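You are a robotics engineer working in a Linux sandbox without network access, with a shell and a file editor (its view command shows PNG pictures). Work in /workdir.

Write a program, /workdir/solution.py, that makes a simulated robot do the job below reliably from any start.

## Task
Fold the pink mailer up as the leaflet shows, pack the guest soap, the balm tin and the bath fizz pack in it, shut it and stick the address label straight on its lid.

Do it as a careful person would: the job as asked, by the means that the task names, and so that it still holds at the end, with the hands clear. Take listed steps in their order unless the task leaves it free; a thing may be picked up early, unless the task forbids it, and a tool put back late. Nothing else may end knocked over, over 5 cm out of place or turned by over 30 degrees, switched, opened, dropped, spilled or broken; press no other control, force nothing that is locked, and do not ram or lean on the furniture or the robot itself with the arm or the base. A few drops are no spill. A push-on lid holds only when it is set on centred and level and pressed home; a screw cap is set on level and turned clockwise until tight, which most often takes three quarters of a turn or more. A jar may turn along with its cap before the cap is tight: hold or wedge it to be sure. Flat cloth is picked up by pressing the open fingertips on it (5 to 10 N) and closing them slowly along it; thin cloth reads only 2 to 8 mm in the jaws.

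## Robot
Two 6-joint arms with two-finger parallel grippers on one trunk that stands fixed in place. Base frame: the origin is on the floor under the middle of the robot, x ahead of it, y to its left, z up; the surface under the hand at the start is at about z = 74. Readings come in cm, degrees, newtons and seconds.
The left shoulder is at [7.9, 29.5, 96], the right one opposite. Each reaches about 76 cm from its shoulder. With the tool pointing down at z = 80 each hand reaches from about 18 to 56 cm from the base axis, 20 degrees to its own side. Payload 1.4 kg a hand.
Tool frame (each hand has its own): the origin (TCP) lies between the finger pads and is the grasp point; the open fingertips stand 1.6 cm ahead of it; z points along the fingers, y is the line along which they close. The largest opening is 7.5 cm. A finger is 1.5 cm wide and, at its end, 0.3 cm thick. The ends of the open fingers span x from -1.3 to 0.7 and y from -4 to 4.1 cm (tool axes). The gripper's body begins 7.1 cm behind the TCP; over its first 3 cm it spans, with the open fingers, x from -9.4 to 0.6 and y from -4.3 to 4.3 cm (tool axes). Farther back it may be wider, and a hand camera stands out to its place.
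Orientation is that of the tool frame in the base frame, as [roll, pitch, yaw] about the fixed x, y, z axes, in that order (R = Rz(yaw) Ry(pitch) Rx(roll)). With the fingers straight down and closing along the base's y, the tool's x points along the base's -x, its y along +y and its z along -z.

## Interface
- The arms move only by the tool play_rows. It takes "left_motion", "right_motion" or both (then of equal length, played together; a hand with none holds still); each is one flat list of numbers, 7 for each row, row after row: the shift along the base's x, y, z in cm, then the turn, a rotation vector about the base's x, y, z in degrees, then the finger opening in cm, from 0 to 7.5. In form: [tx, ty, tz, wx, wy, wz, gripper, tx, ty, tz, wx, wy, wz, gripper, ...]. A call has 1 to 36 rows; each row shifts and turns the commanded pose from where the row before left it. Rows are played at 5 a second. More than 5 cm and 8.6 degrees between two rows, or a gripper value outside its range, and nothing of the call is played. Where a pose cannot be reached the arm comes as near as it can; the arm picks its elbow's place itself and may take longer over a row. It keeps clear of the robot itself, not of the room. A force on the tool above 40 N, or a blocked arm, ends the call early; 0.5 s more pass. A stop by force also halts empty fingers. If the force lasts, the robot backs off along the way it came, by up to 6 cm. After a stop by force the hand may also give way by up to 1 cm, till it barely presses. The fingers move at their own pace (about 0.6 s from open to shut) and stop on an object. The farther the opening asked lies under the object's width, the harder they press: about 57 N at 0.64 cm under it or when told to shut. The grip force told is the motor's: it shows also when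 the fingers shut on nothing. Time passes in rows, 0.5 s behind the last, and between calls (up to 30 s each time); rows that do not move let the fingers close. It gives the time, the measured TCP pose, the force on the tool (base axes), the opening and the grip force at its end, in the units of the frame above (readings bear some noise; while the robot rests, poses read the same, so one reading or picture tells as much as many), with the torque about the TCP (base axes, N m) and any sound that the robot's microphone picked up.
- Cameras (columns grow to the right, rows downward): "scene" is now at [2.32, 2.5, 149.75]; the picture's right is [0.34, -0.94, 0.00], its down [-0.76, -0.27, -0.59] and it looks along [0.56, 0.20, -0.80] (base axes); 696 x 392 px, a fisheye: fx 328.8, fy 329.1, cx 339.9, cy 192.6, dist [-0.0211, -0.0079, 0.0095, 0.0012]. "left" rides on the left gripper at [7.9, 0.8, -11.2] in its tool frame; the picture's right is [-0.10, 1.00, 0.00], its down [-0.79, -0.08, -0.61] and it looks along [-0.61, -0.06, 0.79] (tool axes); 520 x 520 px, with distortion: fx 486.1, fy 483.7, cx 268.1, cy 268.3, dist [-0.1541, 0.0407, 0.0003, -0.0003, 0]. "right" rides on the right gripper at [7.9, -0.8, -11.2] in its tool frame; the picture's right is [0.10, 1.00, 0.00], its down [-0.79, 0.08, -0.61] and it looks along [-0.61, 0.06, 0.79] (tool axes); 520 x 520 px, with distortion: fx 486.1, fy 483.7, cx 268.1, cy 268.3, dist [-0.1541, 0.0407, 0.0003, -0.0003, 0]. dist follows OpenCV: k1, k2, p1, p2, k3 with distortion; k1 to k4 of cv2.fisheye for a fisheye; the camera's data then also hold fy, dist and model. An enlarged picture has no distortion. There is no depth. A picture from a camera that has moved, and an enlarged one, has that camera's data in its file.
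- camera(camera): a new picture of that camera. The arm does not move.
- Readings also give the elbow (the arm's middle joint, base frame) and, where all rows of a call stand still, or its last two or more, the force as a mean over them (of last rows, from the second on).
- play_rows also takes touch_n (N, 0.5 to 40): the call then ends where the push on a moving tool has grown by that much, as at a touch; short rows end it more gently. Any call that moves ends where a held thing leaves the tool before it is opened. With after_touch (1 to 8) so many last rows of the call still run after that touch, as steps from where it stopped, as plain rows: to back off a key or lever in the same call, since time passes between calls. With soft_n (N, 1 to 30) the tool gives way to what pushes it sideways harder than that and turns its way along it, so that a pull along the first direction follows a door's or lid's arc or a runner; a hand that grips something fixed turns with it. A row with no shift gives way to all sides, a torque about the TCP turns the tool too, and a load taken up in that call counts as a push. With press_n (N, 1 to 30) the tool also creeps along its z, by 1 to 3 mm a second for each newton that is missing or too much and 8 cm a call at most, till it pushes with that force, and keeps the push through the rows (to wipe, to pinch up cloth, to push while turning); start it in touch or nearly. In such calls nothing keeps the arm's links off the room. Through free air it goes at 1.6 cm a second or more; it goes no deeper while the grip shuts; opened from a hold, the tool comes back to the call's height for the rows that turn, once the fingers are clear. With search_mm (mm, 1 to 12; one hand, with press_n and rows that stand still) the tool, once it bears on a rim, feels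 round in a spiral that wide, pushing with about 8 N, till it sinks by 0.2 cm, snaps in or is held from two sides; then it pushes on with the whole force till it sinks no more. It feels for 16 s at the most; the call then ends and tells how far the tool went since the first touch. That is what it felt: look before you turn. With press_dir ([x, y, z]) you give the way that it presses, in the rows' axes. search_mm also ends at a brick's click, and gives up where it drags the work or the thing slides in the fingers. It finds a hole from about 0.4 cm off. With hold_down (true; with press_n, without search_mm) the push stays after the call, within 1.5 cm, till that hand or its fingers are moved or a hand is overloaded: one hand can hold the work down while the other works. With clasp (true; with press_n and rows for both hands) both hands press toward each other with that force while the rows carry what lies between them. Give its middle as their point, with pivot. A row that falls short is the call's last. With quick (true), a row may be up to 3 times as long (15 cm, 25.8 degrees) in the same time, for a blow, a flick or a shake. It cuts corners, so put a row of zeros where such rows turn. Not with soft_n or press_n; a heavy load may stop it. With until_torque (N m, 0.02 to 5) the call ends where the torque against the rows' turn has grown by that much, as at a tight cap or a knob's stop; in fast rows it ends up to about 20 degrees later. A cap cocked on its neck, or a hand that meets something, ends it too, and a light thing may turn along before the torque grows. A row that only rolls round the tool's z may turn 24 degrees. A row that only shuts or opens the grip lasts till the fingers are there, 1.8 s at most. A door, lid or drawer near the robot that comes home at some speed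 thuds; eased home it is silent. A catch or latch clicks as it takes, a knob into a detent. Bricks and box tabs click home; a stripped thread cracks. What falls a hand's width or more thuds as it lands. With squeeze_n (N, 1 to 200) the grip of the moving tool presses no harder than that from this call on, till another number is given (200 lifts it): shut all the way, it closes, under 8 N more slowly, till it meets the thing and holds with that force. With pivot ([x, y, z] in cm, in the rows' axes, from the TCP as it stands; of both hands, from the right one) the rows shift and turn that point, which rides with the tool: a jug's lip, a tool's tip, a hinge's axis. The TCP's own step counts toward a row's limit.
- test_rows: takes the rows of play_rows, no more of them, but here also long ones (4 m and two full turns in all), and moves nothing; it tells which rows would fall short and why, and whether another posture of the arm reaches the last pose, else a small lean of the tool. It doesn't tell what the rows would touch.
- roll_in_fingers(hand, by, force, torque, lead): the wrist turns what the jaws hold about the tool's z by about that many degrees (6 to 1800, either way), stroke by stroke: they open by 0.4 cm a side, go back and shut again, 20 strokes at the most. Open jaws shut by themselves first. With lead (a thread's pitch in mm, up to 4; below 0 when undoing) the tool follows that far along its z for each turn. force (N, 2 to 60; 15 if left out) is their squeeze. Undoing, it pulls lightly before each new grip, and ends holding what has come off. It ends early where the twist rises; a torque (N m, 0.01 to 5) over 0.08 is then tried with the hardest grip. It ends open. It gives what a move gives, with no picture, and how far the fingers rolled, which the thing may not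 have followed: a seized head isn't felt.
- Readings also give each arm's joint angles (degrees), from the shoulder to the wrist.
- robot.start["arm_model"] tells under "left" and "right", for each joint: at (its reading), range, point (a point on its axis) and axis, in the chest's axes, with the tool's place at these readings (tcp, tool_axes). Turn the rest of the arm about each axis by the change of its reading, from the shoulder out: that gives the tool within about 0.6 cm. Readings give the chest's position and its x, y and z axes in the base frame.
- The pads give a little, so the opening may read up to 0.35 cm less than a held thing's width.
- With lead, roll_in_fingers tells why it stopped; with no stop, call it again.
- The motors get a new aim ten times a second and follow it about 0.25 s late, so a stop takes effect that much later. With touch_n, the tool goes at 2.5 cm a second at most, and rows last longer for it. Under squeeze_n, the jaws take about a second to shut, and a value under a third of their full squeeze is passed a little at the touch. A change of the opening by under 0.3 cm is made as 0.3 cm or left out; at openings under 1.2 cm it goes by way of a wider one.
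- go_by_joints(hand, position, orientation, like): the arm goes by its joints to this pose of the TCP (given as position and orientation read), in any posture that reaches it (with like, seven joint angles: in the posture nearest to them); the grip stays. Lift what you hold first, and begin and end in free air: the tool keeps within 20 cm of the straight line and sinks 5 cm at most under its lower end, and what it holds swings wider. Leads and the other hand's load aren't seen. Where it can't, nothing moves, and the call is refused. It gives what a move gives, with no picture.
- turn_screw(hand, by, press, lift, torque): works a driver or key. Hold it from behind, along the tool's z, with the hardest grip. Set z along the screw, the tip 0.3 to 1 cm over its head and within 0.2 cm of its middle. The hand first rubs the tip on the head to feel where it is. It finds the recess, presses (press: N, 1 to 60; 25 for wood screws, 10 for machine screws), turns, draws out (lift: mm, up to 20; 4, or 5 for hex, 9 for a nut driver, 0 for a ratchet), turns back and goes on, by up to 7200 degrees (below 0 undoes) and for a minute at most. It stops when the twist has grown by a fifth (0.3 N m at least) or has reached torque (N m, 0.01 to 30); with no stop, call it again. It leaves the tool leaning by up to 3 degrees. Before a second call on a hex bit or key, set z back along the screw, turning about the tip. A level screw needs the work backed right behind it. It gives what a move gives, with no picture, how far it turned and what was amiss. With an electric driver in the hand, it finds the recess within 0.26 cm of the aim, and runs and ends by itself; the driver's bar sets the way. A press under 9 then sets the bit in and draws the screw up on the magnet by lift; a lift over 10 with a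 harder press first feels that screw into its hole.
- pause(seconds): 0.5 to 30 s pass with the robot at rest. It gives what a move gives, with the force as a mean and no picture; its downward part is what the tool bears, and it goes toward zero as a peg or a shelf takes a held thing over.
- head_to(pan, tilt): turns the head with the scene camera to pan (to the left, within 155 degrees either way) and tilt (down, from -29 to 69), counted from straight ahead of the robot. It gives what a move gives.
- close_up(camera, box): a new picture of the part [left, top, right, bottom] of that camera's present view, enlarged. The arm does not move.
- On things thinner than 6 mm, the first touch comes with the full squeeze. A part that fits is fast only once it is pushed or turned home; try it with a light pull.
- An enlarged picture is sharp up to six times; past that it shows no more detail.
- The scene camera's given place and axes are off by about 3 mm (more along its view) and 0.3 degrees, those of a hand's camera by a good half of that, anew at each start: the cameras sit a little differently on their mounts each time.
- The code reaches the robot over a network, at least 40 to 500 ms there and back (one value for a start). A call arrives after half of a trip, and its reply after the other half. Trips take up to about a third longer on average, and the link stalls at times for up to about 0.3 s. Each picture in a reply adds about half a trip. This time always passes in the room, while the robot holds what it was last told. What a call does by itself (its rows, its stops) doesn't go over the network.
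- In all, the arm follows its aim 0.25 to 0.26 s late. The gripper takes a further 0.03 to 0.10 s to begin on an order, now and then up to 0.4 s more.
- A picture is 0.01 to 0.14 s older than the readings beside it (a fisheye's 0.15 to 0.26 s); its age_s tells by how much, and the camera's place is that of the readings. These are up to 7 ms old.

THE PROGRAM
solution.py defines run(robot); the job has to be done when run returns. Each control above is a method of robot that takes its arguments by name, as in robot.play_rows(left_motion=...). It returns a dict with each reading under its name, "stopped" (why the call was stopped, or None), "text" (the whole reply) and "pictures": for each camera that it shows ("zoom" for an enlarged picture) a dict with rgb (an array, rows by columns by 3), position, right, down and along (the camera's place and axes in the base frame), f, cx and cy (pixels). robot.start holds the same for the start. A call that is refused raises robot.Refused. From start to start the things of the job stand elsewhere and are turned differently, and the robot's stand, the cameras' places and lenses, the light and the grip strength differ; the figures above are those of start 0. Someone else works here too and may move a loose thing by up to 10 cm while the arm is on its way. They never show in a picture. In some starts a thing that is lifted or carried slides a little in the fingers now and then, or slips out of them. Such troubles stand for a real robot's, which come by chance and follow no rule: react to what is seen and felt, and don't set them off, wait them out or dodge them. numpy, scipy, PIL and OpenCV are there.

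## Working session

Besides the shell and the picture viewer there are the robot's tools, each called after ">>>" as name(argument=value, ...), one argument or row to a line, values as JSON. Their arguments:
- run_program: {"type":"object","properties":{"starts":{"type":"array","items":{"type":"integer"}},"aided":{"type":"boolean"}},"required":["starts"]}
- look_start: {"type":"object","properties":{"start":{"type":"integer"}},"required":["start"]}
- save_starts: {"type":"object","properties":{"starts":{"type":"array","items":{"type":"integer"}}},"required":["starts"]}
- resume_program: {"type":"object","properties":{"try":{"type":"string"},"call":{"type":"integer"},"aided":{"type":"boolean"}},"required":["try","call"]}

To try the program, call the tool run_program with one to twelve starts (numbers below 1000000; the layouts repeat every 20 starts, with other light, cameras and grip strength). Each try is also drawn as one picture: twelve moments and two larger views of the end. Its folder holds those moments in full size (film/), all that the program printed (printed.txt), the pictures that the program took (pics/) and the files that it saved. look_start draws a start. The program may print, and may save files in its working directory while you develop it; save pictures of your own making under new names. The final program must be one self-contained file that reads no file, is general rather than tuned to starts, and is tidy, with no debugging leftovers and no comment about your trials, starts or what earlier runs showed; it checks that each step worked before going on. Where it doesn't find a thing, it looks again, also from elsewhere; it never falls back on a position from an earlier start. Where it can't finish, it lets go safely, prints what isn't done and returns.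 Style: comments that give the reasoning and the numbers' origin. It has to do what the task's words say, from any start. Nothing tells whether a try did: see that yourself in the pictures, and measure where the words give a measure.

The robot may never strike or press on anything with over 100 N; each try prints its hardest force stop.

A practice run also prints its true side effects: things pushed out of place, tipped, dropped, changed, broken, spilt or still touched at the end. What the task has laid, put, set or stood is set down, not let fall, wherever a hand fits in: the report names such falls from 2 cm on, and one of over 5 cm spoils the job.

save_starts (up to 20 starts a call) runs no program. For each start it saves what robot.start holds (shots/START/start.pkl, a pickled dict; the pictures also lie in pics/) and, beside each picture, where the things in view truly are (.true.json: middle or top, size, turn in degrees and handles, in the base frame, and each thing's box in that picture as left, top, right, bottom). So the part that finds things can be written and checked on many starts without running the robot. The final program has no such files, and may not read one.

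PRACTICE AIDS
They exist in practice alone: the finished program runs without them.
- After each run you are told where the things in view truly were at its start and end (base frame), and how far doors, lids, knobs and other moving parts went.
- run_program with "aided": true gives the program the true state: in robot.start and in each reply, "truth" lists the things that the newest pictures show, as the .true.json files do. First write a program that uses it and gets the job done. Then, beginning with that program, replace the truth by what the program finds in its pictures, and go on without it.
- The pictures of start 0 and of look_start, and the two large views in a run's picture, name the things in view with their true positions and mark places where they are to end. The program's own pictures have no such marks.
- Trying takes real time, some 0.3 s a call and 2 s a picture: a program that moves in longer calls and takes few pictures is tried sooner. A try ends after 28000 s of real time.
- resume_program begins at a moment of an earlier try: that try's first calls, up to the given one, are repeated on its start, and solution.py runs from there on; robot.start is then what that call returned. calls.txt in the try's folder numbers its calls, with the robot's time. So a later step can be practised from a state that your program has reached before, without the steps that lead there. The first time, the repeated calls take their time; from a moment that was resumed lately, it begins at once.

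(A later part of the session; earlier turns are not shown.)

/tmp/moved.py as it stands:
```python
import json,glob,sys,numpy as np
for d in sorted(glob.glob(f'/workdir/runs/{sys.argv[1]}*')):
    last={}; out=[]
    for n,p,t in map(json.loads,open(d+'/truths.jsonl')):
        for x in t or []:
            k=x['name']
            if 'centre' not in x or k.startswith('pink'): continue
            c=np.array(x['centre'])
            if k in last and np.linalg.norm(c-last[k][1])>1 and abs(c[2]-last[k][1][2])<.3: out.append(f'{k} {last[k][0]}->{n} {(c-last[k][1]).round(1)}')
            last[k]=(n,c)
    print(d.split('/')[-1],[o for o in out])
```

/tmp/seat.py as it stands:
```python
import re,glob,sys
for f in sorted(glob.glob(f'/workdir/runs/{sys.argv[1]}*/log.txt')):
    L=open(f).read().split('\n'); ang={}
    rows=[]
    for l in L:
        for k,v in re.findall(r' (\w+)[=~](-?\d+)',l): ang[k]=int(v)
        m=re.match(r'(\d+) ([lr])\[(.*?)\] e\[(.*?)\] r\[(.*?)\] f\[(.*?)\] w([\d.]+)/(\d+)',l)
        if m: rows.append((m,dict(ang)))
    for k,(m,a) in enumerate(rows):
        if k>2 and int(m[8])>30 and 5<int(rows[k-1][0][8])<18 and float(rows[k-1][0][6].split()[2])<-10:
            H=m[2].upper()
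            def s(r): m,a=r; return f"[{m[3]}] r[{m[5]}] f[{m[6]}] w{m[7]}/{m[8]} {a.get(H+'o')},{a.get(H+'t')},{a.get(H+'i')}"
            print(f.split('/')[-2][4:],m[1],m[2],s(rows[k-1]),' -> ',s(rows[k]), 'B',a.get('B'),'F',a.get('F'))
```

>>> run_program(
  starts=[0,4,7,10,12,13,17],
  aided=true,
)

```text
start 0: the program ran to its end; ended at 780 s after 367 calls; force stops 0; side effects: none; picture: runs/106_start0/film.png
truly, at the start (base frame, cm): pink mailer middle [34.4, -7.5, 74.1], turned -92.0 degrees; guest soap middle [44.9, 43.3, 75.9], turned -178.0 degrees; pink mailer inside top [34.8, -7.5, 74.3], turned -92.0 degrees; balm tin middle [45.1, 35.5, 75.8], turned -178.0 degrees; bath fizz pack middle [45.4, 27.7, 76.0], turned -178.0 degrees; address label middle [45.2, -35.6, 81.5], turned -78.0 degrees; pink mailer front wall middle [26.2, -7.2, 74.1], turned to 0.0 degrees (shut 90.0, open 0.0); pink mailer left inner wall middle [35.1, 9.9, 74.1], turned to 0.0 degrees (shut 90.0, open 0.0); pink mailer right front ear middle [25.9, -18.1, 74.1], turned to -0.0 degrees (shut 90.0, open 0.0); pink mailer left wall top middle [35.0, 7.0, 74.1], turned to 0.0 degrees (shut 90.0, open 0.0); pink mailer left front ear middle [26.7, 3.8, 74.1], turned to -0.0 degrees (shut 90.0, open 0.0); gift board middle [45.1, 35.5, 74.4], turned -178.0 degrees; pink mailer right outer wall middle [34.0, -19.0, 74.1], turned to -0.0 degrees (shut 90.0, open 0.0); pink mailer left outer wall middle [34.9, 4.0, 74.1], turned to -0.0 degrees (shut 90.0, open 0.0); pink mailer right wall top middle [33.9, -22.0, 74.1], turned to 0.0 degrees (shut 90.0, open 0.0); pink mailer back wall middle [42.8, -7.8, 74.1], turned to -0.0 degrees (shut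 90.0, open 0.0)
truly, at the end (base frame, cm): pink mailer middle [52.6, 1.4, 74.1], turned -83.0 degrees; guest soap middle [55.5, -0.7, 75.4], turned 93.0 degrees; balm tin middle [50.2, -0.7, 75.3], turned 170.0 degrees; bath fizz pack middle [52.8, 5.3, 75.5], turned -173.0 degrees; pink mailer lid middle [52.7, 1.4, 79.2], turned to 91.4 degrees (shut 90.0, open 0.0); pink mailer right wall top middle [53.7, -7.1, 79.5], turned to 83.5 degrees (shut 90.0, open 0.0); pink mailer tuck flap middle [47.3, 0.7, 76.7], turned to 88.1 degrees (shut 90.0, open 0.0); pink mailer front wall middle [47.0, 0.6, 76.8], turned to 89.7 degrees (shut 90.0, open 0.0); pink mailer right lid wing middle [53.7, -6.3, 77.3], turned to 88.8 degrees (shut 90.0, open 0.0); pink mailer right inner wall middle [53.7, -6.7, 76.9], turned to 95.7 degrees (shut 90.0, open 0.0); pink mailer right front ear middle [50.6, -7.5, 76.7], turned to 89.5 degrees (shut 90.0, open 0.0); pink mailer right outer wall middle [53.8, -7.4, 76.8], turned to 89.5 degrees (shut 90.0, open 0.0); pink mailer left wall top middle [51.5, 9.8, 79.5], turned to 82.3 degrees (shut 90.0, open 0.0); pink mailer back wall middle [58.2, 2.1, 76.8], turned to 90.8 degrees (shut 90.0, open 0.0); pink mailer left lid wing middle [51.7, 9.0, 77.3], turned to 88.8 degrees (shut 90.0, open 0.0); pink mailer left inner wall middle [51.6, 9.4, 76.9], turned to 96.8 degrees (shut 90.0, open 0.0)
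truly, parts that move: pink mailer front wall turns from 90 (shut) to 0 (open) degrees: 0 at the start, 0 to 148.4 on the way, 89.7 at the end; pink mailer left inner wall turns from 90 (shut) to 0 (open) degrees: 0 at the start, -0.1 to 110.2 on the way, 96.8 at the end; pink mailer right front ear turns from 90 (shut) to 0 (open) degrees: -0 at the start, -34.9 to 164.1 on the way, 89.5 at the end; pink mailer left wall top turns from 90 (shut) to 0 (open) degrees: 0 at the start, -0.1 to 99.5 on the way, 82.3 at the end; pink mailer left front ear turns from 90 (shut) to 0 (open) degrees: -0 at the start, -34.9 to 170.6 on the way, 89.5 at the end; pink mailer right outer wall turns from 90 (shut) to 0 (open) degrees: -0 at the start, -1.4 to 90.4 on the way, 89.5 at the end; pink mailer left outer wall turns from 90 (shut) to 0 (open) degrees: -0 at the start, -0.7 to 90.5 on the way, 89.5 at the end; pink mailer right wall top turns from 90 (shut) to 0 (open) degrees: 0 at the start, -0.9 to 98.8 on the way, 83.5 at the end

start 4: the program ran to its end; ended at 952 s after 446 calls; force stops 0; side effects: none; picture: runs/106_start4/film.png
truly, at the start (base frame, cm): pink mailer middle [32.5, -13.1, 74.1], turned -60.0 degrees; guest soap middle [52.5, 33.3, 75.9], turned 112.0 degrees; pink mailer inside top [32.8, -12.9, 74.3], turned -60.0 degrees; balm tin middle [45.3, 30.4, 75.8], turned 112.0 degrees; bath fizz pack middle [38.0, 27.5, 76.0], turned 112.0 degrees; pink mailer left back ear middle [34.1, 0.5, 74.1], turned to 0.0 degrees (shut 90.0, open 0.0); pink mailer left inner wall middle [23.8, 2.0, 74.1], turned to 0.0 degrees (shut 90.0, open 0.0); pink mailer left wall top middle [25.2, -0.6, 74.1], turned to 0.0 degrees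 (shut 90.0, open 0.0); pink mailer left lid wing middle [42.0, 3.5, 74.1], turned to 0.0 degrees (shut 90.0, open 0.0); pink mailer left outer wall middle [26.7, -3.1, 74.1], turned to -0.0 degrees (shut 90.0, open 0.0); pink mailer left front ear middle [19.9, -7.7, 74.1], turned to -0.0 degrees (shut 90.0, open 0.0); pink mailer front wall middle [25.3, -17.2, 74.1], turned to 0.0 degrees (shut 90.0, open 0.0); gift board middle [45.3, 30.4, 74.4], turned 112.0 degrees; pink mailer back wall middle [39.7, -9.0, 74.1], turned to -0.0 degrees (shut 90.0, open 0.0); pink mailer lid middle [46.7, -4.9, 74.1], turned to -0.0 degrees (shut 90.0, open 0.0); pink mailer right front ear middle [30.9, -26.7, 74.1], turned to -0.0 degrees (shut 90.0, open 0.0)
truly, at the end (base frame, cm): pink mailer middle [36.9, -2.0, 74.1], turned -87.0 degrees; pink mailer inside top [37.3, -1.9, 74.3], turned -87.0 degrees; address label middle [42.0, -45.1, 81.5], turned -84.0 degrees; label feeder middle [45.8, -44.6, 77.7], turned -84.0 degrees; pink mailer right wall top middle [37.5, -14.2, 78.6], turned to 37.0 degrees (shut 90.0, open 0.0); pink mailer right inner wall middle [37.4, -11.8, 79.9], turned to 69.2 degrees (shut 90.0, open 0.0); pink mailer left inner wall middle [36.0, 15.4, 74.2], turned to 0.1 degrees (shut 90.0, open 0.0); pink mailer right outer wall middle [37.5, -12.5, 76.2], turned to 50.0 degrees (shut 90.0, open 0.0); pink mailer right front ear middle [33.7, -10.7, 77.1], turned to 88.2 degrees (shut 90.0, open 0.0); pink mailer left wall top middle [36.2, 12.5, 74.2], turned to -0.0 degrees (shut 90.0, open 0.0); pink mailer right back ear middle [42.9, -10.2, 77.7], turned to 89.0 degrees (shut 90.0, open 0.0); pink mailer left outer wall middle [36.3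, 9.5, 74.2], turned to 0.6 degrees (shut 90.0, open 0.0)
truly, parts that move: pink mailer left back ear turns from 90 (shut) to 0 (open) degrees: 0 at the start, 0 to 171.5 on the way, 85.4 at the end; pink mailer left inner wall turns from 90 (shut) to 0 (open) degrees: 0 at the start, 0 to 0.1 on the way, 0.1 at the end; pink mailer left wall top turns from 90 (shut) to 0 (open) degrees: 0 at the start, -0.1 to 0.1 on the way, -0 at the end; pink mailer left lid wing turns from 90 (shut) to 0 (open) degrees: 0 at the start, -0.3 to 0 on the way, -0.3 at the end; pink mailer left outer wall turns from 90 (shut) to 0 (open) degrees: -0 at the start, -0 to 7 on the way, 0.6 at the end; pink mailer left front ear turns from 90 (shut) to 0 (open) degrees: -0 at the start, -1.1 to 165.7 on the way, 78.5 at the end; pink mailer front wall turns from 90 (shut) to 0 (open) degrees: 0 at the start, 0 to 134.8 on the way, 79.9 at the end; pink mailer back wall turns from 90 (shut) to 0 (open) degrees: -0 at the start, -0 to 90.9 on the way, 46.8 at the end

start 7: the program ran to its end; ended at 955 s after 375 calls; force stops 0; side effects: none; picture: runs/106_start7/film.png
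truly, at the start (base frame, cm): pink mailer middle [26.9, -9.9, 74.1], turned -97.0 degrees; guest soap middle [41.9, 34.3, 75.9], turned 140.0 degrees; pink mailer inside top [27.3, -10.0, 74.3], turned -97.0 degrees; balm tin middle [36.9, 28.3, 75.8], turned 140.0 degrees; bath fizz pack middle [31.9, 22.3, 76.0], turned 140.0 degrees; address label middle [35.5, -37.8, 81.5], turned -72.0 degrees; pink mailer back wall middle [35.1, -10.9, 74.1], turned to -0.0 degrees (shut 90.0, open 0.0); pink mailer left inner wall middle [29.0, 7.4, 74.1], turned to 0.0 degrees (shut 90.0, open 0.0); pink mailer left wall top middle [28.6, 4.5, 74.1], turned to 0.0 degrees (shut 90.0, open 0.0); pink mailer right back ear middle [33.7, -21.8, 74.1], turned to 0.0 degrees (shut 90.0, open 0.0); pink mailer right outer wall middle [25.5, -21.3, 74.1], turned to -0.0 degrees (shut 90.0, open 0.0); pink mailer left outer wall middle [28.3, 1.5, 74.1], turned to -0.0 degrees (shut 90.0, open 0.0); pink mailer lid middle [43.2, -11.9, 74.1], turned to -0.0 degrees (shut 90.0, open 0.0); pink mailer front wall middle [18.7, -8.9, 74.1], turned to 0.0 degrees (shut 90.0, open 0.0); pink mailer left back ear middle [36.3, 0.0, 74.1], turned to 0.0 degrees (shut 90.0, open 0.0); pink mailer right wall top middle [25.1, -24.3, 74.1], turned to 0.0 degrees (shut 90.0, open 0.0)
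truly, at the end (base frame, cm): pink mailer middle [51.1, 3.2, 74.1], turned -81.0 degrees; guest soap middle [54.4, 1.3, 75.4], turned 97.0 degrees; pink mailer inside top [51.5, 3.2, 74.3], turned -81.0 degrees; balm tin middle [49.4, 1.3, 75.3], turned 133.0 degrees; bath fizz pack middle [51.7, 7.0, 75.5], turned -171.0 degrees; pink mailer lid middle [51.1, 3.2, 79.3], turned to 91.0 degrees (shut 90.0, open 0.0); pink mailer right wall top middle [52.5, -5.2, 79.5], turned to 80.8 degrees (shut 90.0, open 0.0); pink mailer tuck flap middle [45.8, 2.3, 76.8], turned to 88.5 degrees (shut 90.0, open 0.0); pink mailer front wall middle [45.5, 2.2, 76.8], turned to 89.5 degrees (shut 90.0, open 0.0); pink mailer right lid wing middle [52.4, -4.5, 77.3], turned to 88.8 degrees (shut 90.0, open 0.0); pink mailer right inner wall middle [52.4, -4.9, 77.0], turned to 98.3 degrees (shut 90.0, open 0.0); pink mailer right front ear middle [49.3, -5.8, 76.7], turned to 89.5 degrees (shut 90.0, open 0.0); pink mailer right outer wall middle [52.5, -5.6, 76.8], turned to 89.5 degrees (shut 90.0, open 0.0); pink mailer back wall middle [56.6, 4.1, 76.8], turned to 91.0 degrees (shut 90.0, open 0.0); pink mailer left wall top middle [49.7, 11.6, 79.5], turned to 84.2 degrees (shut 90.0, open 0.0); pink mailer left lid wing middle [49.8, 10.8, 77.3], turned to 88.8 degrees (shut 90.0, open 0.0)
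truly, parts that move: pink mailer back wall turns from 90 (shut) to 0 (open) degrees: -0 at the start, -0 to 91.4 on the way, 91 at the end; pink mailer left inner wall turns from 90 (shut) to 0 (open) degrees: 0 at the start, -0.8 to 101.1 on the way, 95 at the end; pink mailer left wall top turns from 90 (shut) to 0 (open) degrees: 0 at the start, -1 to 98 on the way, 84.2 at the end; pink mailer right back ear turns from 90 (shut) to 0 (open) degrees: 0 at the start, 0 to 172 on the way, 89.5 at the end; pink mailer right outer wall turns from 90 (shut) to 0 (open) degrees: -0 at the start, -0.4 to 90.5 on the way, 89.5 at the end; pink mailer left outer wall turns from 90 (shut) to 0 (open) degrees: -0 at the start, -1.4 to 90.5 on the way, 89.5 at the end; pink mailer lid turns from 90 (shut) to 0 (open) degrees: -0 at the start, -4.9 to 91 on the way, 91 at the end; pink mailer front wall turns from 90 (shut) to 0 (open) degrees: 0 at the start, 0 to 142.8 on the way, 89.5 at the end

start 10: the program ran to its end; ended at 1020 s after 398 calls; force stops 0; side effects: none; picture: runs/106_start10/film.png
truly, at the start (base frame, cm): pink mailer middle [33.3, 0.8, 74.1], turned -117.0 degrees; guest soap middle [58.3, 33.1, 75.9], turned 93.0 degrees; pink mailer inside top [33.6, 0.6, 74.3], turned -117.0 degrees; balm tin middle [50.5, 32.8, 75.8], turned 93.0 degrees; bath fizz pack middle [42.7, 32.5, 76.0], turned 93.0 degrees; address label middle [38.2, -34.5, 81.5], turned -54.0 degrees; pink mailer right outer wall middle [28.1, -9.5, 74.1], turned to -0.0 degrees (shut 90.0, open 0.0); pink mailer right back ear middle [35.6, -12.7, 74.1], turned to 0.0 degrees (shut 90.0, open 0.0); pink mailer right wall top middle [26.8, -12.2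, 74.1], turned to 0.0 degrees (shut 90.0, open 0.0); pink mailer right inner wall middle [25.4, -14.8, 74.1], turned to 0.0 degrees (shut 90.0, open 0.0); pink mailer back wall middle [40.7, -3.0, 74.1], turned to -0.0 degrees (shut 90.0, open 0.0); pink mailer right front ear middle [21.0, -5.3, 74.1], turned to -0.0 degrees (shut 90.0, open 0.0); pink mailer right lid wing middle [43.7, -15.3, 74.1], turned to 0.0 degrees (shut 90.0, open 0.0); gift board middle [50.5, 32.8, 74.4], turned 93.0 degrees; pink mailer left inner wall middle [41.1, 16.3, 74.1], turned to 0.0 degrees (shut 90.0, open 0.0); pink mailer front wall middle [25.9, 4.5, 74.1], turned to 0.0 degrees (shut 90.0, open 0.0)
truly, at the end (base frame, cm): pink mailer middle [51.8, 3.9, 74.1], turned -82.0 degrees; guest soap middle [55.2, 2.3, 75.4], turned 95.0 degrees; balm tin middle [49.9, 2.3, 75.3], turned 99.0 degrees; bath fizz pack middle [52.6, 7.9, 75.5], turned 8.0 degrees; pink mailer lid middle [51.9, 3.9, 79.3], turned to 90.9 degrees (shut 90.0, open 0.0); pink mailer right wall top middle [53.0, -4.5, 79.5], turned to 81.1 degrees (shut 90.0, open 0.0); pink mailer tuck flap middle [46.5, 3.2, 76.8], turned to 88.6 degrees (shut 90.0, open 0.0); pink mailer front wall middle [46.2, 3.2, 76.8], turned to 89.6 degrees (shut 90.0, open 0.0); pink mailer right lid wing middle [52.9, -3.7, 77.4], turned to 88.8 degrees (shut 90.0, open 0.0); pink mailer right inner wall middle [52.9, -4.1, 77.0], turned to 98.0 degrees (shut 90.0, open 0.0); pink mailer right front ear middle [49.8, -4.9, 76.7], turned to 89.5 degrees (shut 90.0, open 0.0); pink mailer right outer wall middle [53.0, -4.8, 76.8], turned to 89.5 degrees (shut 90.0, open 0.0); pink mailer back wall middle [57.3, 4.7, 76.8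], turned to 90.9 degrees (shut 90.0, open 0.0); pink mailer left wall top middle [50.6, 12.4, 79.5], turned to 81.6 degrees (shut 90.0, open 0.0); pink mailer left lid wing middle [50.8, 11.6, 77.4], turned to 88.8 degrees (shut 90.0, open 0.0); pink mailer left inner wall middle [50.7, 12.0, 76.9], turned to 97.6 degrees (shut 90.0, open 0.0)
truly, parts that move: pink mailer right outer wall turns from 90 (shut) to 0 (open) degrees: -0 at the start, -0.6 to 90.6 on the way, 89.5 at the end; pink mailer right back ear turns from 90 (shut) to 0 (open) degrees: 0 at the start, 0 to 168.7 on the way, 89.5 at the end; pink mailer right wall top turns from 90 (shut) to 0 (open) degrees: 0 at the start, 0 to 98.8 on the way, 81.1 at the end; pink mailer right inner wall turns from 90 (shut) to 0 (open) degrees: 0 at the start, 0 to 111.2 on the way, 98 at the end; pink mailer back wall turns from 90 (shut) to 0 (open) degrees: -0 at the start, -0 to 90.9 on the way, 90.9 at the end; pink mailer right front ear turns from 90 (shut) to 0 (open) degrees: -0 at the start, -19.4 to 170.7 on the way, 89.5 at the end; pink mailer right lid wing turns from 90 (shut) to 0 (open) degrees: 0 at the start, 0 to 150.6 on the way, 88.8 at the end; pink mailer left inner wall turns from 90 (shut) to 0 (open) degrees: 0 at the start, 0 to 101.1 on the way, 97.6 at the end

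start 12: the program ran to its end; ended at 875 s after 380 calls; force stops 0; side effects: none; picture: runs/106_start12/film.png
truly, at the start (base frame, cm): pink mailer middle [28.5, 4.5, 74.1], turned -94.0 degrees; guest soap middle [41.2, 49.1, 75.9], turned 137.0 degrees; pink mailer inside top [28.9, 4.5, 74.3], turned -94.0 degrees; balm tin middle [35.9, 43.3, 75.8], turned 137.0 degrees; bath fizz pack middle [30.7, 37.6, 76.0], turned 137.0 degrees; address label middle [32.2, -29.0, 81.5], turned -70.0 degrees; pink mailer right outer wall middle [27.8, -7.0, 74.1], turned to -0.0 degrees (shut 90.0, open 0.0); pink mailer front wall middle [20.3, 5.0, 74.1], turned to 0.0 degrees (shut 90.0, open 0.0); pink mailer right front ear middle [19.7, -5.9, 74.1], turned to -0.0 degrees (shut 90.0, open 0.0); pink mailer right wall top middle [27.6, -10.0, 74.1], turned to 0.0 degrees (shut 90.0, open 0.0); pink mailer back wall middle [36.8, 4.0, 74.1], turned to -0.0 degrees (shut 90.0, open 0.0); pink mailer right back ear middle [36.0, -7.0, 74.1], turned to 0.0 degrees (shut 90.0, open 0.0); pink mailer right inner wall middle [27.4, -12.9, 74.1], turned to 0.0 degrees (shut 90.0, open 0.0); pink mailer left outer wall middle [29.3, 16.0, 74.1], turned to -0.0 degrees (shut 90.0, open 0.0); pink mailer left front ear middle [21.1, 16.0, 74.1], turned to -0.0 degrees (shut 90.0, open 0.0); pink mailer lid middle [45.0, 3.4, 74.1], turned to -0.0 degrees (shut 90.0, open 0.0)
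truly, at the end (base frame, cm): pink mailer middle [52.7, 1.2, 74.1], turned -86.0 degrees; guest soap middle [55.9, -1.3, 75.4], turned 93.0 degrees; balm tin middle [51.0, -0.6, 75.3], turned 118.0 degrees; bath fizz pack middle [53.2, 4.8, 75.5], turned -174.0 degrees; pink mailer lid middle [52.7, 1.2, 79.3], turned to 91.1 degrees (shut 90.0, open 0.0); pink mailer right wall top middle [53.2, -7.3, 79.5], turned to 81.8 degrees (shut 90.0, open 0.0); pink mailer tuck flap middle [47.3, 0.9, 76.8], turned to 88.4 degrees (shut 90.0, open 0.0); pink mailer front wall middle [47.0, 0.9, 76.8], turned to 89.7 degrees (shut 90.0, open 0.0); pink mailer right lid wing middle [53.2, -6.5, 77.3], turned to 88.8 degrees (shut 90.0, open 0.0); pink mailer right inner wall middle [53.2, -6.9, 76.9], turned to 97.3 degrees (shut 90.0, open 0.0); pink mailer right front ear middle [50.0, -7.5, 76.7], turned to 89.5 degrees (shut 90.0, open 0.0); pink mailer right outer wall middle [53.2, -7.6, 76.8], turned to 89.5 degrees (shut 90.0, open 0.0); pink mailer left wall top middle [52.1, 9.7, 79.5], turned to 82.4 degrees (shut 90.0, open 0.0); pink mailer back wall middle [58.3, 1.6, 76.8], turned to 90.8 degrees (shut 90.0, open 0.0); pink mailer left lid wing middle [52.2, 8.9, 77.3], turned to 88.8 degrees (shut 90.0, open 0.0); pink mailer left inner wall middle [52.1, 9.3, 76.9], turned to 96.7 degrees (shut 90.0, open 0.0)
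truly, parts that move: pink mailer right outer wall turns from 90 (shut) to 0 (open) degrees: -0 at the start, -0.5 to 90.6 on the way, 89.5 at the end; pink mailer front wall turns from 90 (shut) to 0 (open) degrees: 0 at the start, 0 to 145.8 on the way, 89.7 at the end; pink mailer right front ear turns from 90 (shut) to 0 (open) degrees: -0 at the start, -26.7 to 171.3 on the way, 89.5 at the end; pink mailer right wall top turns from 90 (shut) to 0 (open) degrees: 0 at the start, -0.1 to 99.2 on the way, 81.8 at the end; pink mailer back wall turns from 90 (shut) to 0 (open) degrees: -0 at the start, -0 to 90.8 on the way, 90.8 at the end; pink mailer right back ear turns from 90 (shut) to 0 (open) degrees: 0 at the start, 0 to 171 on the way, 89.5 at the end; pink mailer right inner wall turns from 90 (shut) to 0 (open) degrees: 0 at the start, 0 to 111.2 on the way, 97.3 at the end; pink mailer left outer wall turns from 90 (shut) to 0 (open) degrees: -0 at the start, -0.9 to 90.5 on the way, 89.5 at the end

start 13: the program ran to its end; ended at 798 s after 342 calls; force stops 0; side effects: none; picture: runs/106_start13/film.png
truly, at the start (base frame, cm): pink mailer middle [45.2, -1.7, 74.1], turned -135.0 degrees; guest soap middle [36.7, 27.8, 75.9], turned -78.0 degrees; pink mailer inside top [45.5, -2.0, 74.3], turned -135.0 degrees; balm tin middle [44.3, 29.5, 75.8], turned -78.0 degrees; bath fizz pack middle [51.9, 31.2, 76.0], turned -78.0 degrees; address label middle [44.4, -39.2, 81.5], turned -105.0 degrees; gift board middle [44.3, 29.5, 74.4], turned -78.0 degrees; pink mailer left front ear middle [47.2, 11.8, 74.1], turned to -0.0 degrees (shut 90.0, open 0.0); pink mailer front wall middle [39.3, 4.1, 74.1], turned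 to 0.0 degrees (shut 90.0, open 0.0); pink mailer right front ear middle [31.7, -3.7, 74.1], turned to -0.0 degrees (shut 90.0, open 0.0); pink mailer right inner wall middle [32.9, -14.0, 74.1], turned to 0.0 degrees (shut 90.0, open 0.0); pink mailer right wall top middle [35.0, -12.0, 74.1], turned to 0.0 degrees (shut 90.0, open 0.0); pink mailer left outer wall middle [53.3, 6.4, 74.1], turned to -0.0 degrees (shut 90.0, open 0.0); pink mailer right outer wall middle [37.1, -9.9, 74.1], turned to -0.0 degrees (shut 90.0, open 0.0); pink mailer left wall top middle [55.4, 8.6, 74.1], turned to 0.0 degrees (shut 90.0, open 0.0); pink mailer left inner wall middle [57.5, 10.6, 74.1], turned to 0.0 degrees (shut 90.0, open 0.0)
truly, at the end (base frame, cm): pink mailer middle [42.8, 0.2, 74.1], turned -90.0 degrees; guest soap middle [46.2, -2.0, 75.4], turned -88.0 degrees; pink mailer inside top [43.2, 0.2, 74.3], turned -90.0 degrees; balm tin middle [44.3, 29.5, 75.8], turned -78.0 degrees; bath fizz pack middle [44.0, 4.0, 75.5], turned -2.0 degrees; address label middle [44.4, -39.2, 81.5], turned -105.0 degrees; label feeder middle [48.1, -40.2, 77.7], turned -105.0 degrees; gift board middle [44.3, 29.5, 74.4], turned -78.0 degrees; pink mailer right lid wing middle [48.6, -9.4, 85.1], turned to 0.0 degrees (shut 90.0, open 0.0); pink mailer right wall top middle [42.9, -8.3, 79.5], turned to 82.7 degrees (shut 90.0, open 0.0); pink mailer right front ear middle [39.7, -8.3, 76.7], turned to 89.5 degrees (shut 90.0, open 0.0)
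truly, parts that move: pink mailer left front ear turns from 90 (shut) to 0 (open) degrees: -0 at the start, -21.5 to 162.7 on the way, 89.5 at the end; pink mailer front wall turns from 90 (shut) to 0 (open) degrees: 0 at the start, 0 to 144 on the way, 89.3 at the end; pink mailer right front ear turns from 90 (shut) to 0 (open) degrees: -0 at the start, -21.5 to 168.1 on the way, 89.5 at the end; pink mailer right inner wall turns from 90 (shut) to 0 (open) degrees: 0 at the start, -0.5 to 98.8 on the way, 96.4 at the end; pink mailer right wall top turns from 90 (shut) to 0 (open) degrees: 0 at the start, -0.6 to 98.7 on the way, 82.7 at the end; pink mailer left outer wall turns from 90 (shut) to 0 (open) degrees: -0 at the start, -1.2 to 90.5 on the way, 89.5 at the end; pink mailer right outer wall turns from 90 (shut) to 0 (open) degrees: -0 at the start, -1.1 to 90.5 on the way, 89.5 at the end; pink mailer left wall top turns from 90 (shut) to 0 (open) degrees: 0 at the start, -0.5 to 99.6 on the way, 81.2 at the end

start 17: the program ran to its end; ended at 777 s after 359 calls; force stops 0; side effects: none; picture: runs/106_start17/film.png
truly, at the start (base frame, cm): pink mailer middle [35.4, -3.0, 74.1], turned -102.0 degrees; guest soap middle [37.2, 29.3, 75.9], turned -81.0 degrees; pink mailer inside top [35.8, -3.1, 74.3], turned -102.0 degrees; balm tin middle [44.9, 30.6, 75.8], turned -81.0 degrees; bath fizz pack middle [52.6, 31.8, 76.0], turned -81.0 degrees; address label middle [41.2, -44.3, 81.5], turned -120.0 degrees; pink mailer right front ear middle [25.2, -12.1, 74.1], turned to -0.0 degrees (shut 90.0, open 0.0); pink mailer front wall middle [27.4, -1.3, 74.1], turned to 0.0 degrees (shut 90.0, open 0.0); pink mailer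 right outer wall middle [33.1, -14.3, 74.1], turned to -0.0 degrees (shut 90.0, open 0.0); pink mailer right wall top middle [32.5, -17.2, 74.1], turned to 0.0 degrees (shut 90.0, open 0.0); pink mailer left inner wall middle [39.0, 14.0, 74.1], turned to 0.0 degrees (shut 90.0, open 0.0); pink mailer right inner wall middle [31.9, -20.1, 74.1], turned to 0.0 degrees (shut 90.0, open 0.0); gift board middle [44.9, 30.6, 74.4], turned -81.0 degrees; pink mailer left wall top middle [38.4, 11.1, 74.1], turned to 0.0 degrees (shut 90.0, open 0.0); pink mailer left front ear middle [29.7, 9.4, 74.1], turned to -0.0 degrees (shut 90.0, open 0.0); pink mailer left outer wall middle [37.8, 8.2, 74.1], turned to -0.0 degrees (shut 90.0, open 0.0)
truly, at the end (base frame, cm): pink mailer middle [52.0, 1.1, 74.1], turned -85.0 degrees; guest soap middle [55.2, -1.0, 75.4], turned -88.0 degrees; balm tin middle [50.3, -0.9, 75.3], turned -94.0 degrees; bath fizz pack middle [52.7, 4.8, 75.5], turned 5.0 degrees; pink mailer lid middle [52.1, 1.1, 79.3], turned to 91.2 degrees (shut 90.0, open 0.0); pink mailer right wall top middle [52.8, -7.4, 79.5], turned to 82.5 degrees (shut 90.0, open 0.0); pink mailer tuck flap middle [46.7, 0.6, 76.8], turned to 88.3 degrees (shut 90.0, open 0.0); pink mailer front wall middle [46.4, 0.6, 76.8], turned to 89.8 degrees (shut 90.0, open 0.0); pink mailer right lid wing middle [52.7, -6.6, 77.3], turned to 88.8 degrees (shut 90.0, open 0.0); pink mailer right inner wall middle [52.7, -7.0, 76.9], turned to 96.7 degrees (shut 90.0, open 0.0); pink mailer right front ear middle [49.6, -7.7, 76.7], turned to 89.5 degrees (shut 90.0, open 0.0); pink mailer right outer wall middle [52.8, -7.7, 76.8], turned to 89.5 degrees (shut 90.0, open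 0.0); pink mailer back wall middle [57.6, 1.6, 76.8], turned to 90.7 degrees (shut 90.0, open 0.0); pink mailer left wall top middle [51.2, 9.6, 79.5], turned to 82.9 degrees (shut 90.0, open 0.0); pink mailer left lid wing middle [51.4, 8.8, 77.3], turned to 88.8 degrees (shut 90.0, open 0.0); pink mailer left inner wall middle [51.3, 9.2, 76.9], turned to 96.2 degrees (shut 90.0, open 0.0)
truly, parts that move: pink mailer right front ear turns from 90 (shut) to 0 (open) degrees: -0 at the start, -21.1 to 170.6 on the way, 89.5 at the end; pink mailer front wall turns from 90 (shut) to 0 (open) degrees: 0 at the start, 0 to 143.8 on the way, 89.8 at the end; pink mailer right outer wall turns from 90 (shut) to 0 (open) degrees: -0 at the start, -1.3 to 90.5 on the way, 89.5 at the end; pink mailer right wall top turns from 90 (shut) to 0 (open) degrees: 0 at the start, -0.7 to 98.1 on the way, 82.5 at the end; pink mailer left inner wall turns from 90 (shut) to 0 (open) degrees: 0 at the start, -0.9 to 103.4 on the way, 96.2 at the end; pink mailer right inner wall turns from 90 (shut) to 0 (open) degrees: 0 at the start, -0.6 to 104.3 on the way, 96.7 at the end; pink mailer left wall top turns from 90 (shut) to 0 (open) degrees: 0 at the start, -1.1 to 99.5 on the way, 82.9 at the end; pink mailer left front ear turns from 90 (shut) to 0 (open) degrees: -0 at the start, -21.1 to 170.3 on the way, 89.5 at the end
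```

```bash
cd /workdir && ls runs/106_start0 && ./S 106 | cut -c1-260
```

```text
arms.pkl
calls.txt
ck_back_ears.pkl
ck_calibrate.pkl
ck_front.pkl
ck_pack_all.pkl
ck_set_for_packing.pkl
ck_shut.pkl
ck_survey.pkl
ck_walls.pkl
ck_wing_left.pkl
ck_wing_right.pkl
ck_x_v.pkl
film
film.png
log.txt
pics
printed.txt
solution.py
truths.jsonl
#### 106_start0 <calibrate 33> <survey 42> 
  best back_ears 1.1 (34.88049709134431, -7.429135884950014, -2, None) {}
  best back_ears 1.1 (34.88049709134431, -7.429135884950014, -2, None) {}
 <back_ears 84 LBe90 RBe88> 
  best front 1.3 (38.0, 0.0, 0, 'right') {'clutter': 0.8}
 <front 160 B38 F77 LFe88 RFe84> 
  roll the left wall: the tabs did not click
 <walls 238 B88 F88 RFe90> <set_for_packing 241> 
  best pack_all 1.2 (0, 0, 0) {'bath': 0.7}
 <pack_all 286> 
  SEE 301 [-0.6  0.1 -0.7]
 <wing_left 312 Lw84> 
  best wing:right 1.8 (48.0, 1.0, 0, None) {'reach': 0.1}
 <wing_right 338 Rw83> 
  SEE 345 [0.3 0.2 0.3] tuck:94>115
  SEE 349 [0.4 0.2 0.8] tuck:116>127
 <shut 354 Lw89 Lid91 Rw89 flap88> 
  SEE 362 [0.1 0.1 0.8] lid:91>76
  SEE 364 [0.  0.2 0.6] lid:91>76
  T = Job.confirm(self, hand, name, expected); print('   confirm', self.ncall, name.split()[1], between(expected, T)[[0, 1, 2, 5]].round(1)); return T <run_path>.Failed: th

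#### 106_start10 <calibrate 33> <survey 42> <back_ears 103 LBe94 RBe91> <front 186 B34 F77 LBe87 LFe89 RFe88> 
  best walls 1.2 (41.0, 4.0, 0, 'left') {}
  roll the right wall: the tabs did not click
 <walls 262 B90 F88> <set_for_packing 267> 
  pack the balm tin: the balm tin is not where it was
 <pack_all 318> <wing_left 342 Lw84> 
  best wing:right 1.9 (48.0, 3.0, 0, None) {}
 <wing_right 368 Rw83> 
  SEE 376 [-0.6  0.1 -1.4] tuck:104>115
 <shut 385 Lw89 Lid91 Rw88 flap88> 
  T = Job.confirm(self, hand, name, expected); print('   confirm', self.ncall, name.split()[1], between(expected, T)[[0, 1, 2, 5]].round(1)); return T <run_path>.Failed: th

#### 106_start12 <calibrate 33> <survey 42> 
  best back_ears 2.0 (32.0, 6.0, 0, None) {'clutter': 0.5}
  best back_ears 1.7 (32.67454458645058, 6.2557182707218315, 0, None) {'clutter': 1.1}
 <back_ears 93 LBe89 RBe90> 
  best front 1.8 (38.0, 8.0, 0, 'right') {}
  best front 1.8 (38.0, 8.0, 0, 'right') {}
  best front 1.0 (38.40977977238905, 7.6760515979629, 1, 'right') {'feeder': 0.1}
  best front 1.2 (38.63815720727329, 7.689694619635093, 1, 'right') {'feeder': 0.3}
 <front 171 B39 F78 LFe87 RFe88> 
  best walls 2.2 (41.0, 10.0, 0, 'left') {}
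  roll the right wall: the tabs did not click
 <walls 248 B90 F88> <set_for_packing 253> 
  route left 14.0 -0.7
 <pack_all 298> <wing_left 322 Lw84> 
  best wing:right 1.9 (48.0, 1.0, 0, None) {'reach': 0.2}
 <wing_right 349 Rw83> <shut 367 Lw89 Lid91 Rw88 flap88> 
  SEE 375 [-0.1  0.2 -0.9] lid:91>76 tuck:88>69
  SEE 377 [-0.1  0.1 -0.9] lid:91>76 tuck:88>69
  T = Job.confirm(self, hand, name, expected); print('   confirm', self.ncall, name.split()[1], between(expected, T)[[0, 1, 2, 5]].round(1)); return T <run_path>.Failed: th

#### 106_start13 <calibrate 33> <survey 42> <back_ears 120 LBe90 RBe90> 
  SEE 136 [ 0.  -0.  -0.3] back:37>32
  SEE 167 [-0.2 -0.1  0.4] back:39>34
 <front 195 B39 F77 LFe85 RFe87> 
  roll the right wall: the side wall does not close
  roll the left wall: the side wall does not close
 <walls 277 B90 F89 LFe90> <set_for_packing 280> 
  pack the balm tin: the balm tin is not where it was
  pack the balm tin: the balm tin is not where it was
  pack the balm tin: the balm tin is not where it was
  pack the balm tin: the balm tin is not where it was
  pack the balm tin: the balm tin is not where it was
  <run_path>.Failed: could not pack the balm tin

#### 106_start17 <calibrate 33> <survey 42> <back_ears 93 LBe90 RBe86> <front 160 B35 F76 LFe89 RFe89> 
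  roll the left wall: the side wall does not close
 <walls 231 B89 F88> <set_for_packing 234> <pack_all 279> <wing_left 303 Lw84> 
  best wing:right 1.8 (48.0, 1.0, 0, None) {'reach': 0.1}
 <wing_right 329 Rw83> 
  SEE 337 [0.3 0.2 0.1] tuck:110>4
  SEE 341 [0.3 0.1 0.6] tuck:130>-6
 <shut 346 Lw89 Lid91 Rw89 flap88> 
  T = Job.confirm(self, hand, name, expected); print('   confirm', self.ncall, name.split()[1], between(expected, T)[[0, 1, 2, 5]].round(1)); return T <run_path>.Failed: th

#### 106_start4 <calibrate 33> <survey 42> <back_ears 102 LBe90 RBe89> <front 171 B32 F73 LFe85 RFe88> 
  roll the right wall: the tabs did not click
  roll the right wall: the tabs did not click
  roll the right wall: the tabs did not click
  roll the right wall: the tabs did not click
  roll the side walls: could not roll the right wall
  SEE 266 [-0.3  0.1 -0.4] right inner:69>93 right top:37>22 left top:-0>-9
  roll the right wall: the tabs did not click
  roll the right wall: the tabs did not click
  roll the right wall: the tabs did not click
  roll the right wall: the tabs did not click
  roll the side walls: could not roll the right wall
  SEE 355 [-0.4 -0.   0.1] right inner:69>100 right top:37>12 left top:-0>-10
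  roll the right wall: the tabs did not click
  roll the right wall: the tabs did not click
  roll the right wall: the tabs did not click
  roll the right wall: the tabs did not click
  roll the side walls: could not roll the right wall
  SEE 444 [-0.4  0.1 -0.2] right inner:69>100 right top:37>12 left outer:1>13 left top:-0>-10
  <run_path>.Failed: could not roll the side walls

#### 106_start7 <calibrate 31> <survey 40> 
  best back_ears 2.4 (32.0, -6.0, 0, None) {'trunk': 0.9}
  best back_ears 2.4 (32.0, -6.0, 0, None) {'trunk': 0.9}
 <back_ears 91 LBe89 RBe91> 
  best front 2.5 (42.0, -4.0, -10, 'left') {'clutter': 0.3}
  best front 2.9 (39.793161474304995, -4.188279141719091, -10, 'left') {'bath': 0.2, 'clutter': 1.3, 'trunk': 0.4}
  best front 1.8 (40.4010146266901, -3.887995936551, -11, 'left') {'trunk': 0.4}
  !! 120 ['stopped in row 2 (left hand): the arm was blocked; the commanded pose is now the measured one']
  raise the front wall: a move ended early: stopped in row 2 (left hand): the arm was blocked; the commanded pose is now the measured one
  best front 1.6 (41.05862514116864, -3.8199708651019173, -12, 'right') {}
  best front 1.5 (40.91813062867047, -3.6918005605507327, -12, 'right') {'trunk': 0.0}
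  best front 1.5 (40.86892070260328, -3.6817882022230606, -12, 'left') {}
 <front 175 B35 F76 LFe85 RFe88> 
  best walls 2.1 (43.0, 0.0, -10, 'right') {'board': 0.0, 'clutter': 0.2}
  SEE 184 [ 0.1  0.  -0.7] right back ear:104>88
  roll the right wall: the side wall does not close
 <walls 245 B90 F88 LFe90> <set_for_packing 250> 
  best pack_all 1.0 (0, 0, 0) {'bath': 0.7}
 <pack_all 295> 
  SEE 308 [ 0.2  0.3 -1.4] left wing:58>64
 <wing_left 319 Lw84> 
  best wing:right 1.9 (48.0, 3.0, 0, None) {}
 <wing_right 345 Rw84> <shut 362 Lw89 Lid91 flap88> 
  T = Job.confirm(self, hand, name, expected); print('   confirm', self.ncall, name.split()[1], between(expected, T)[[0, 1, 2, 5]].round(1)); return T <run_path>.Failed: th
```

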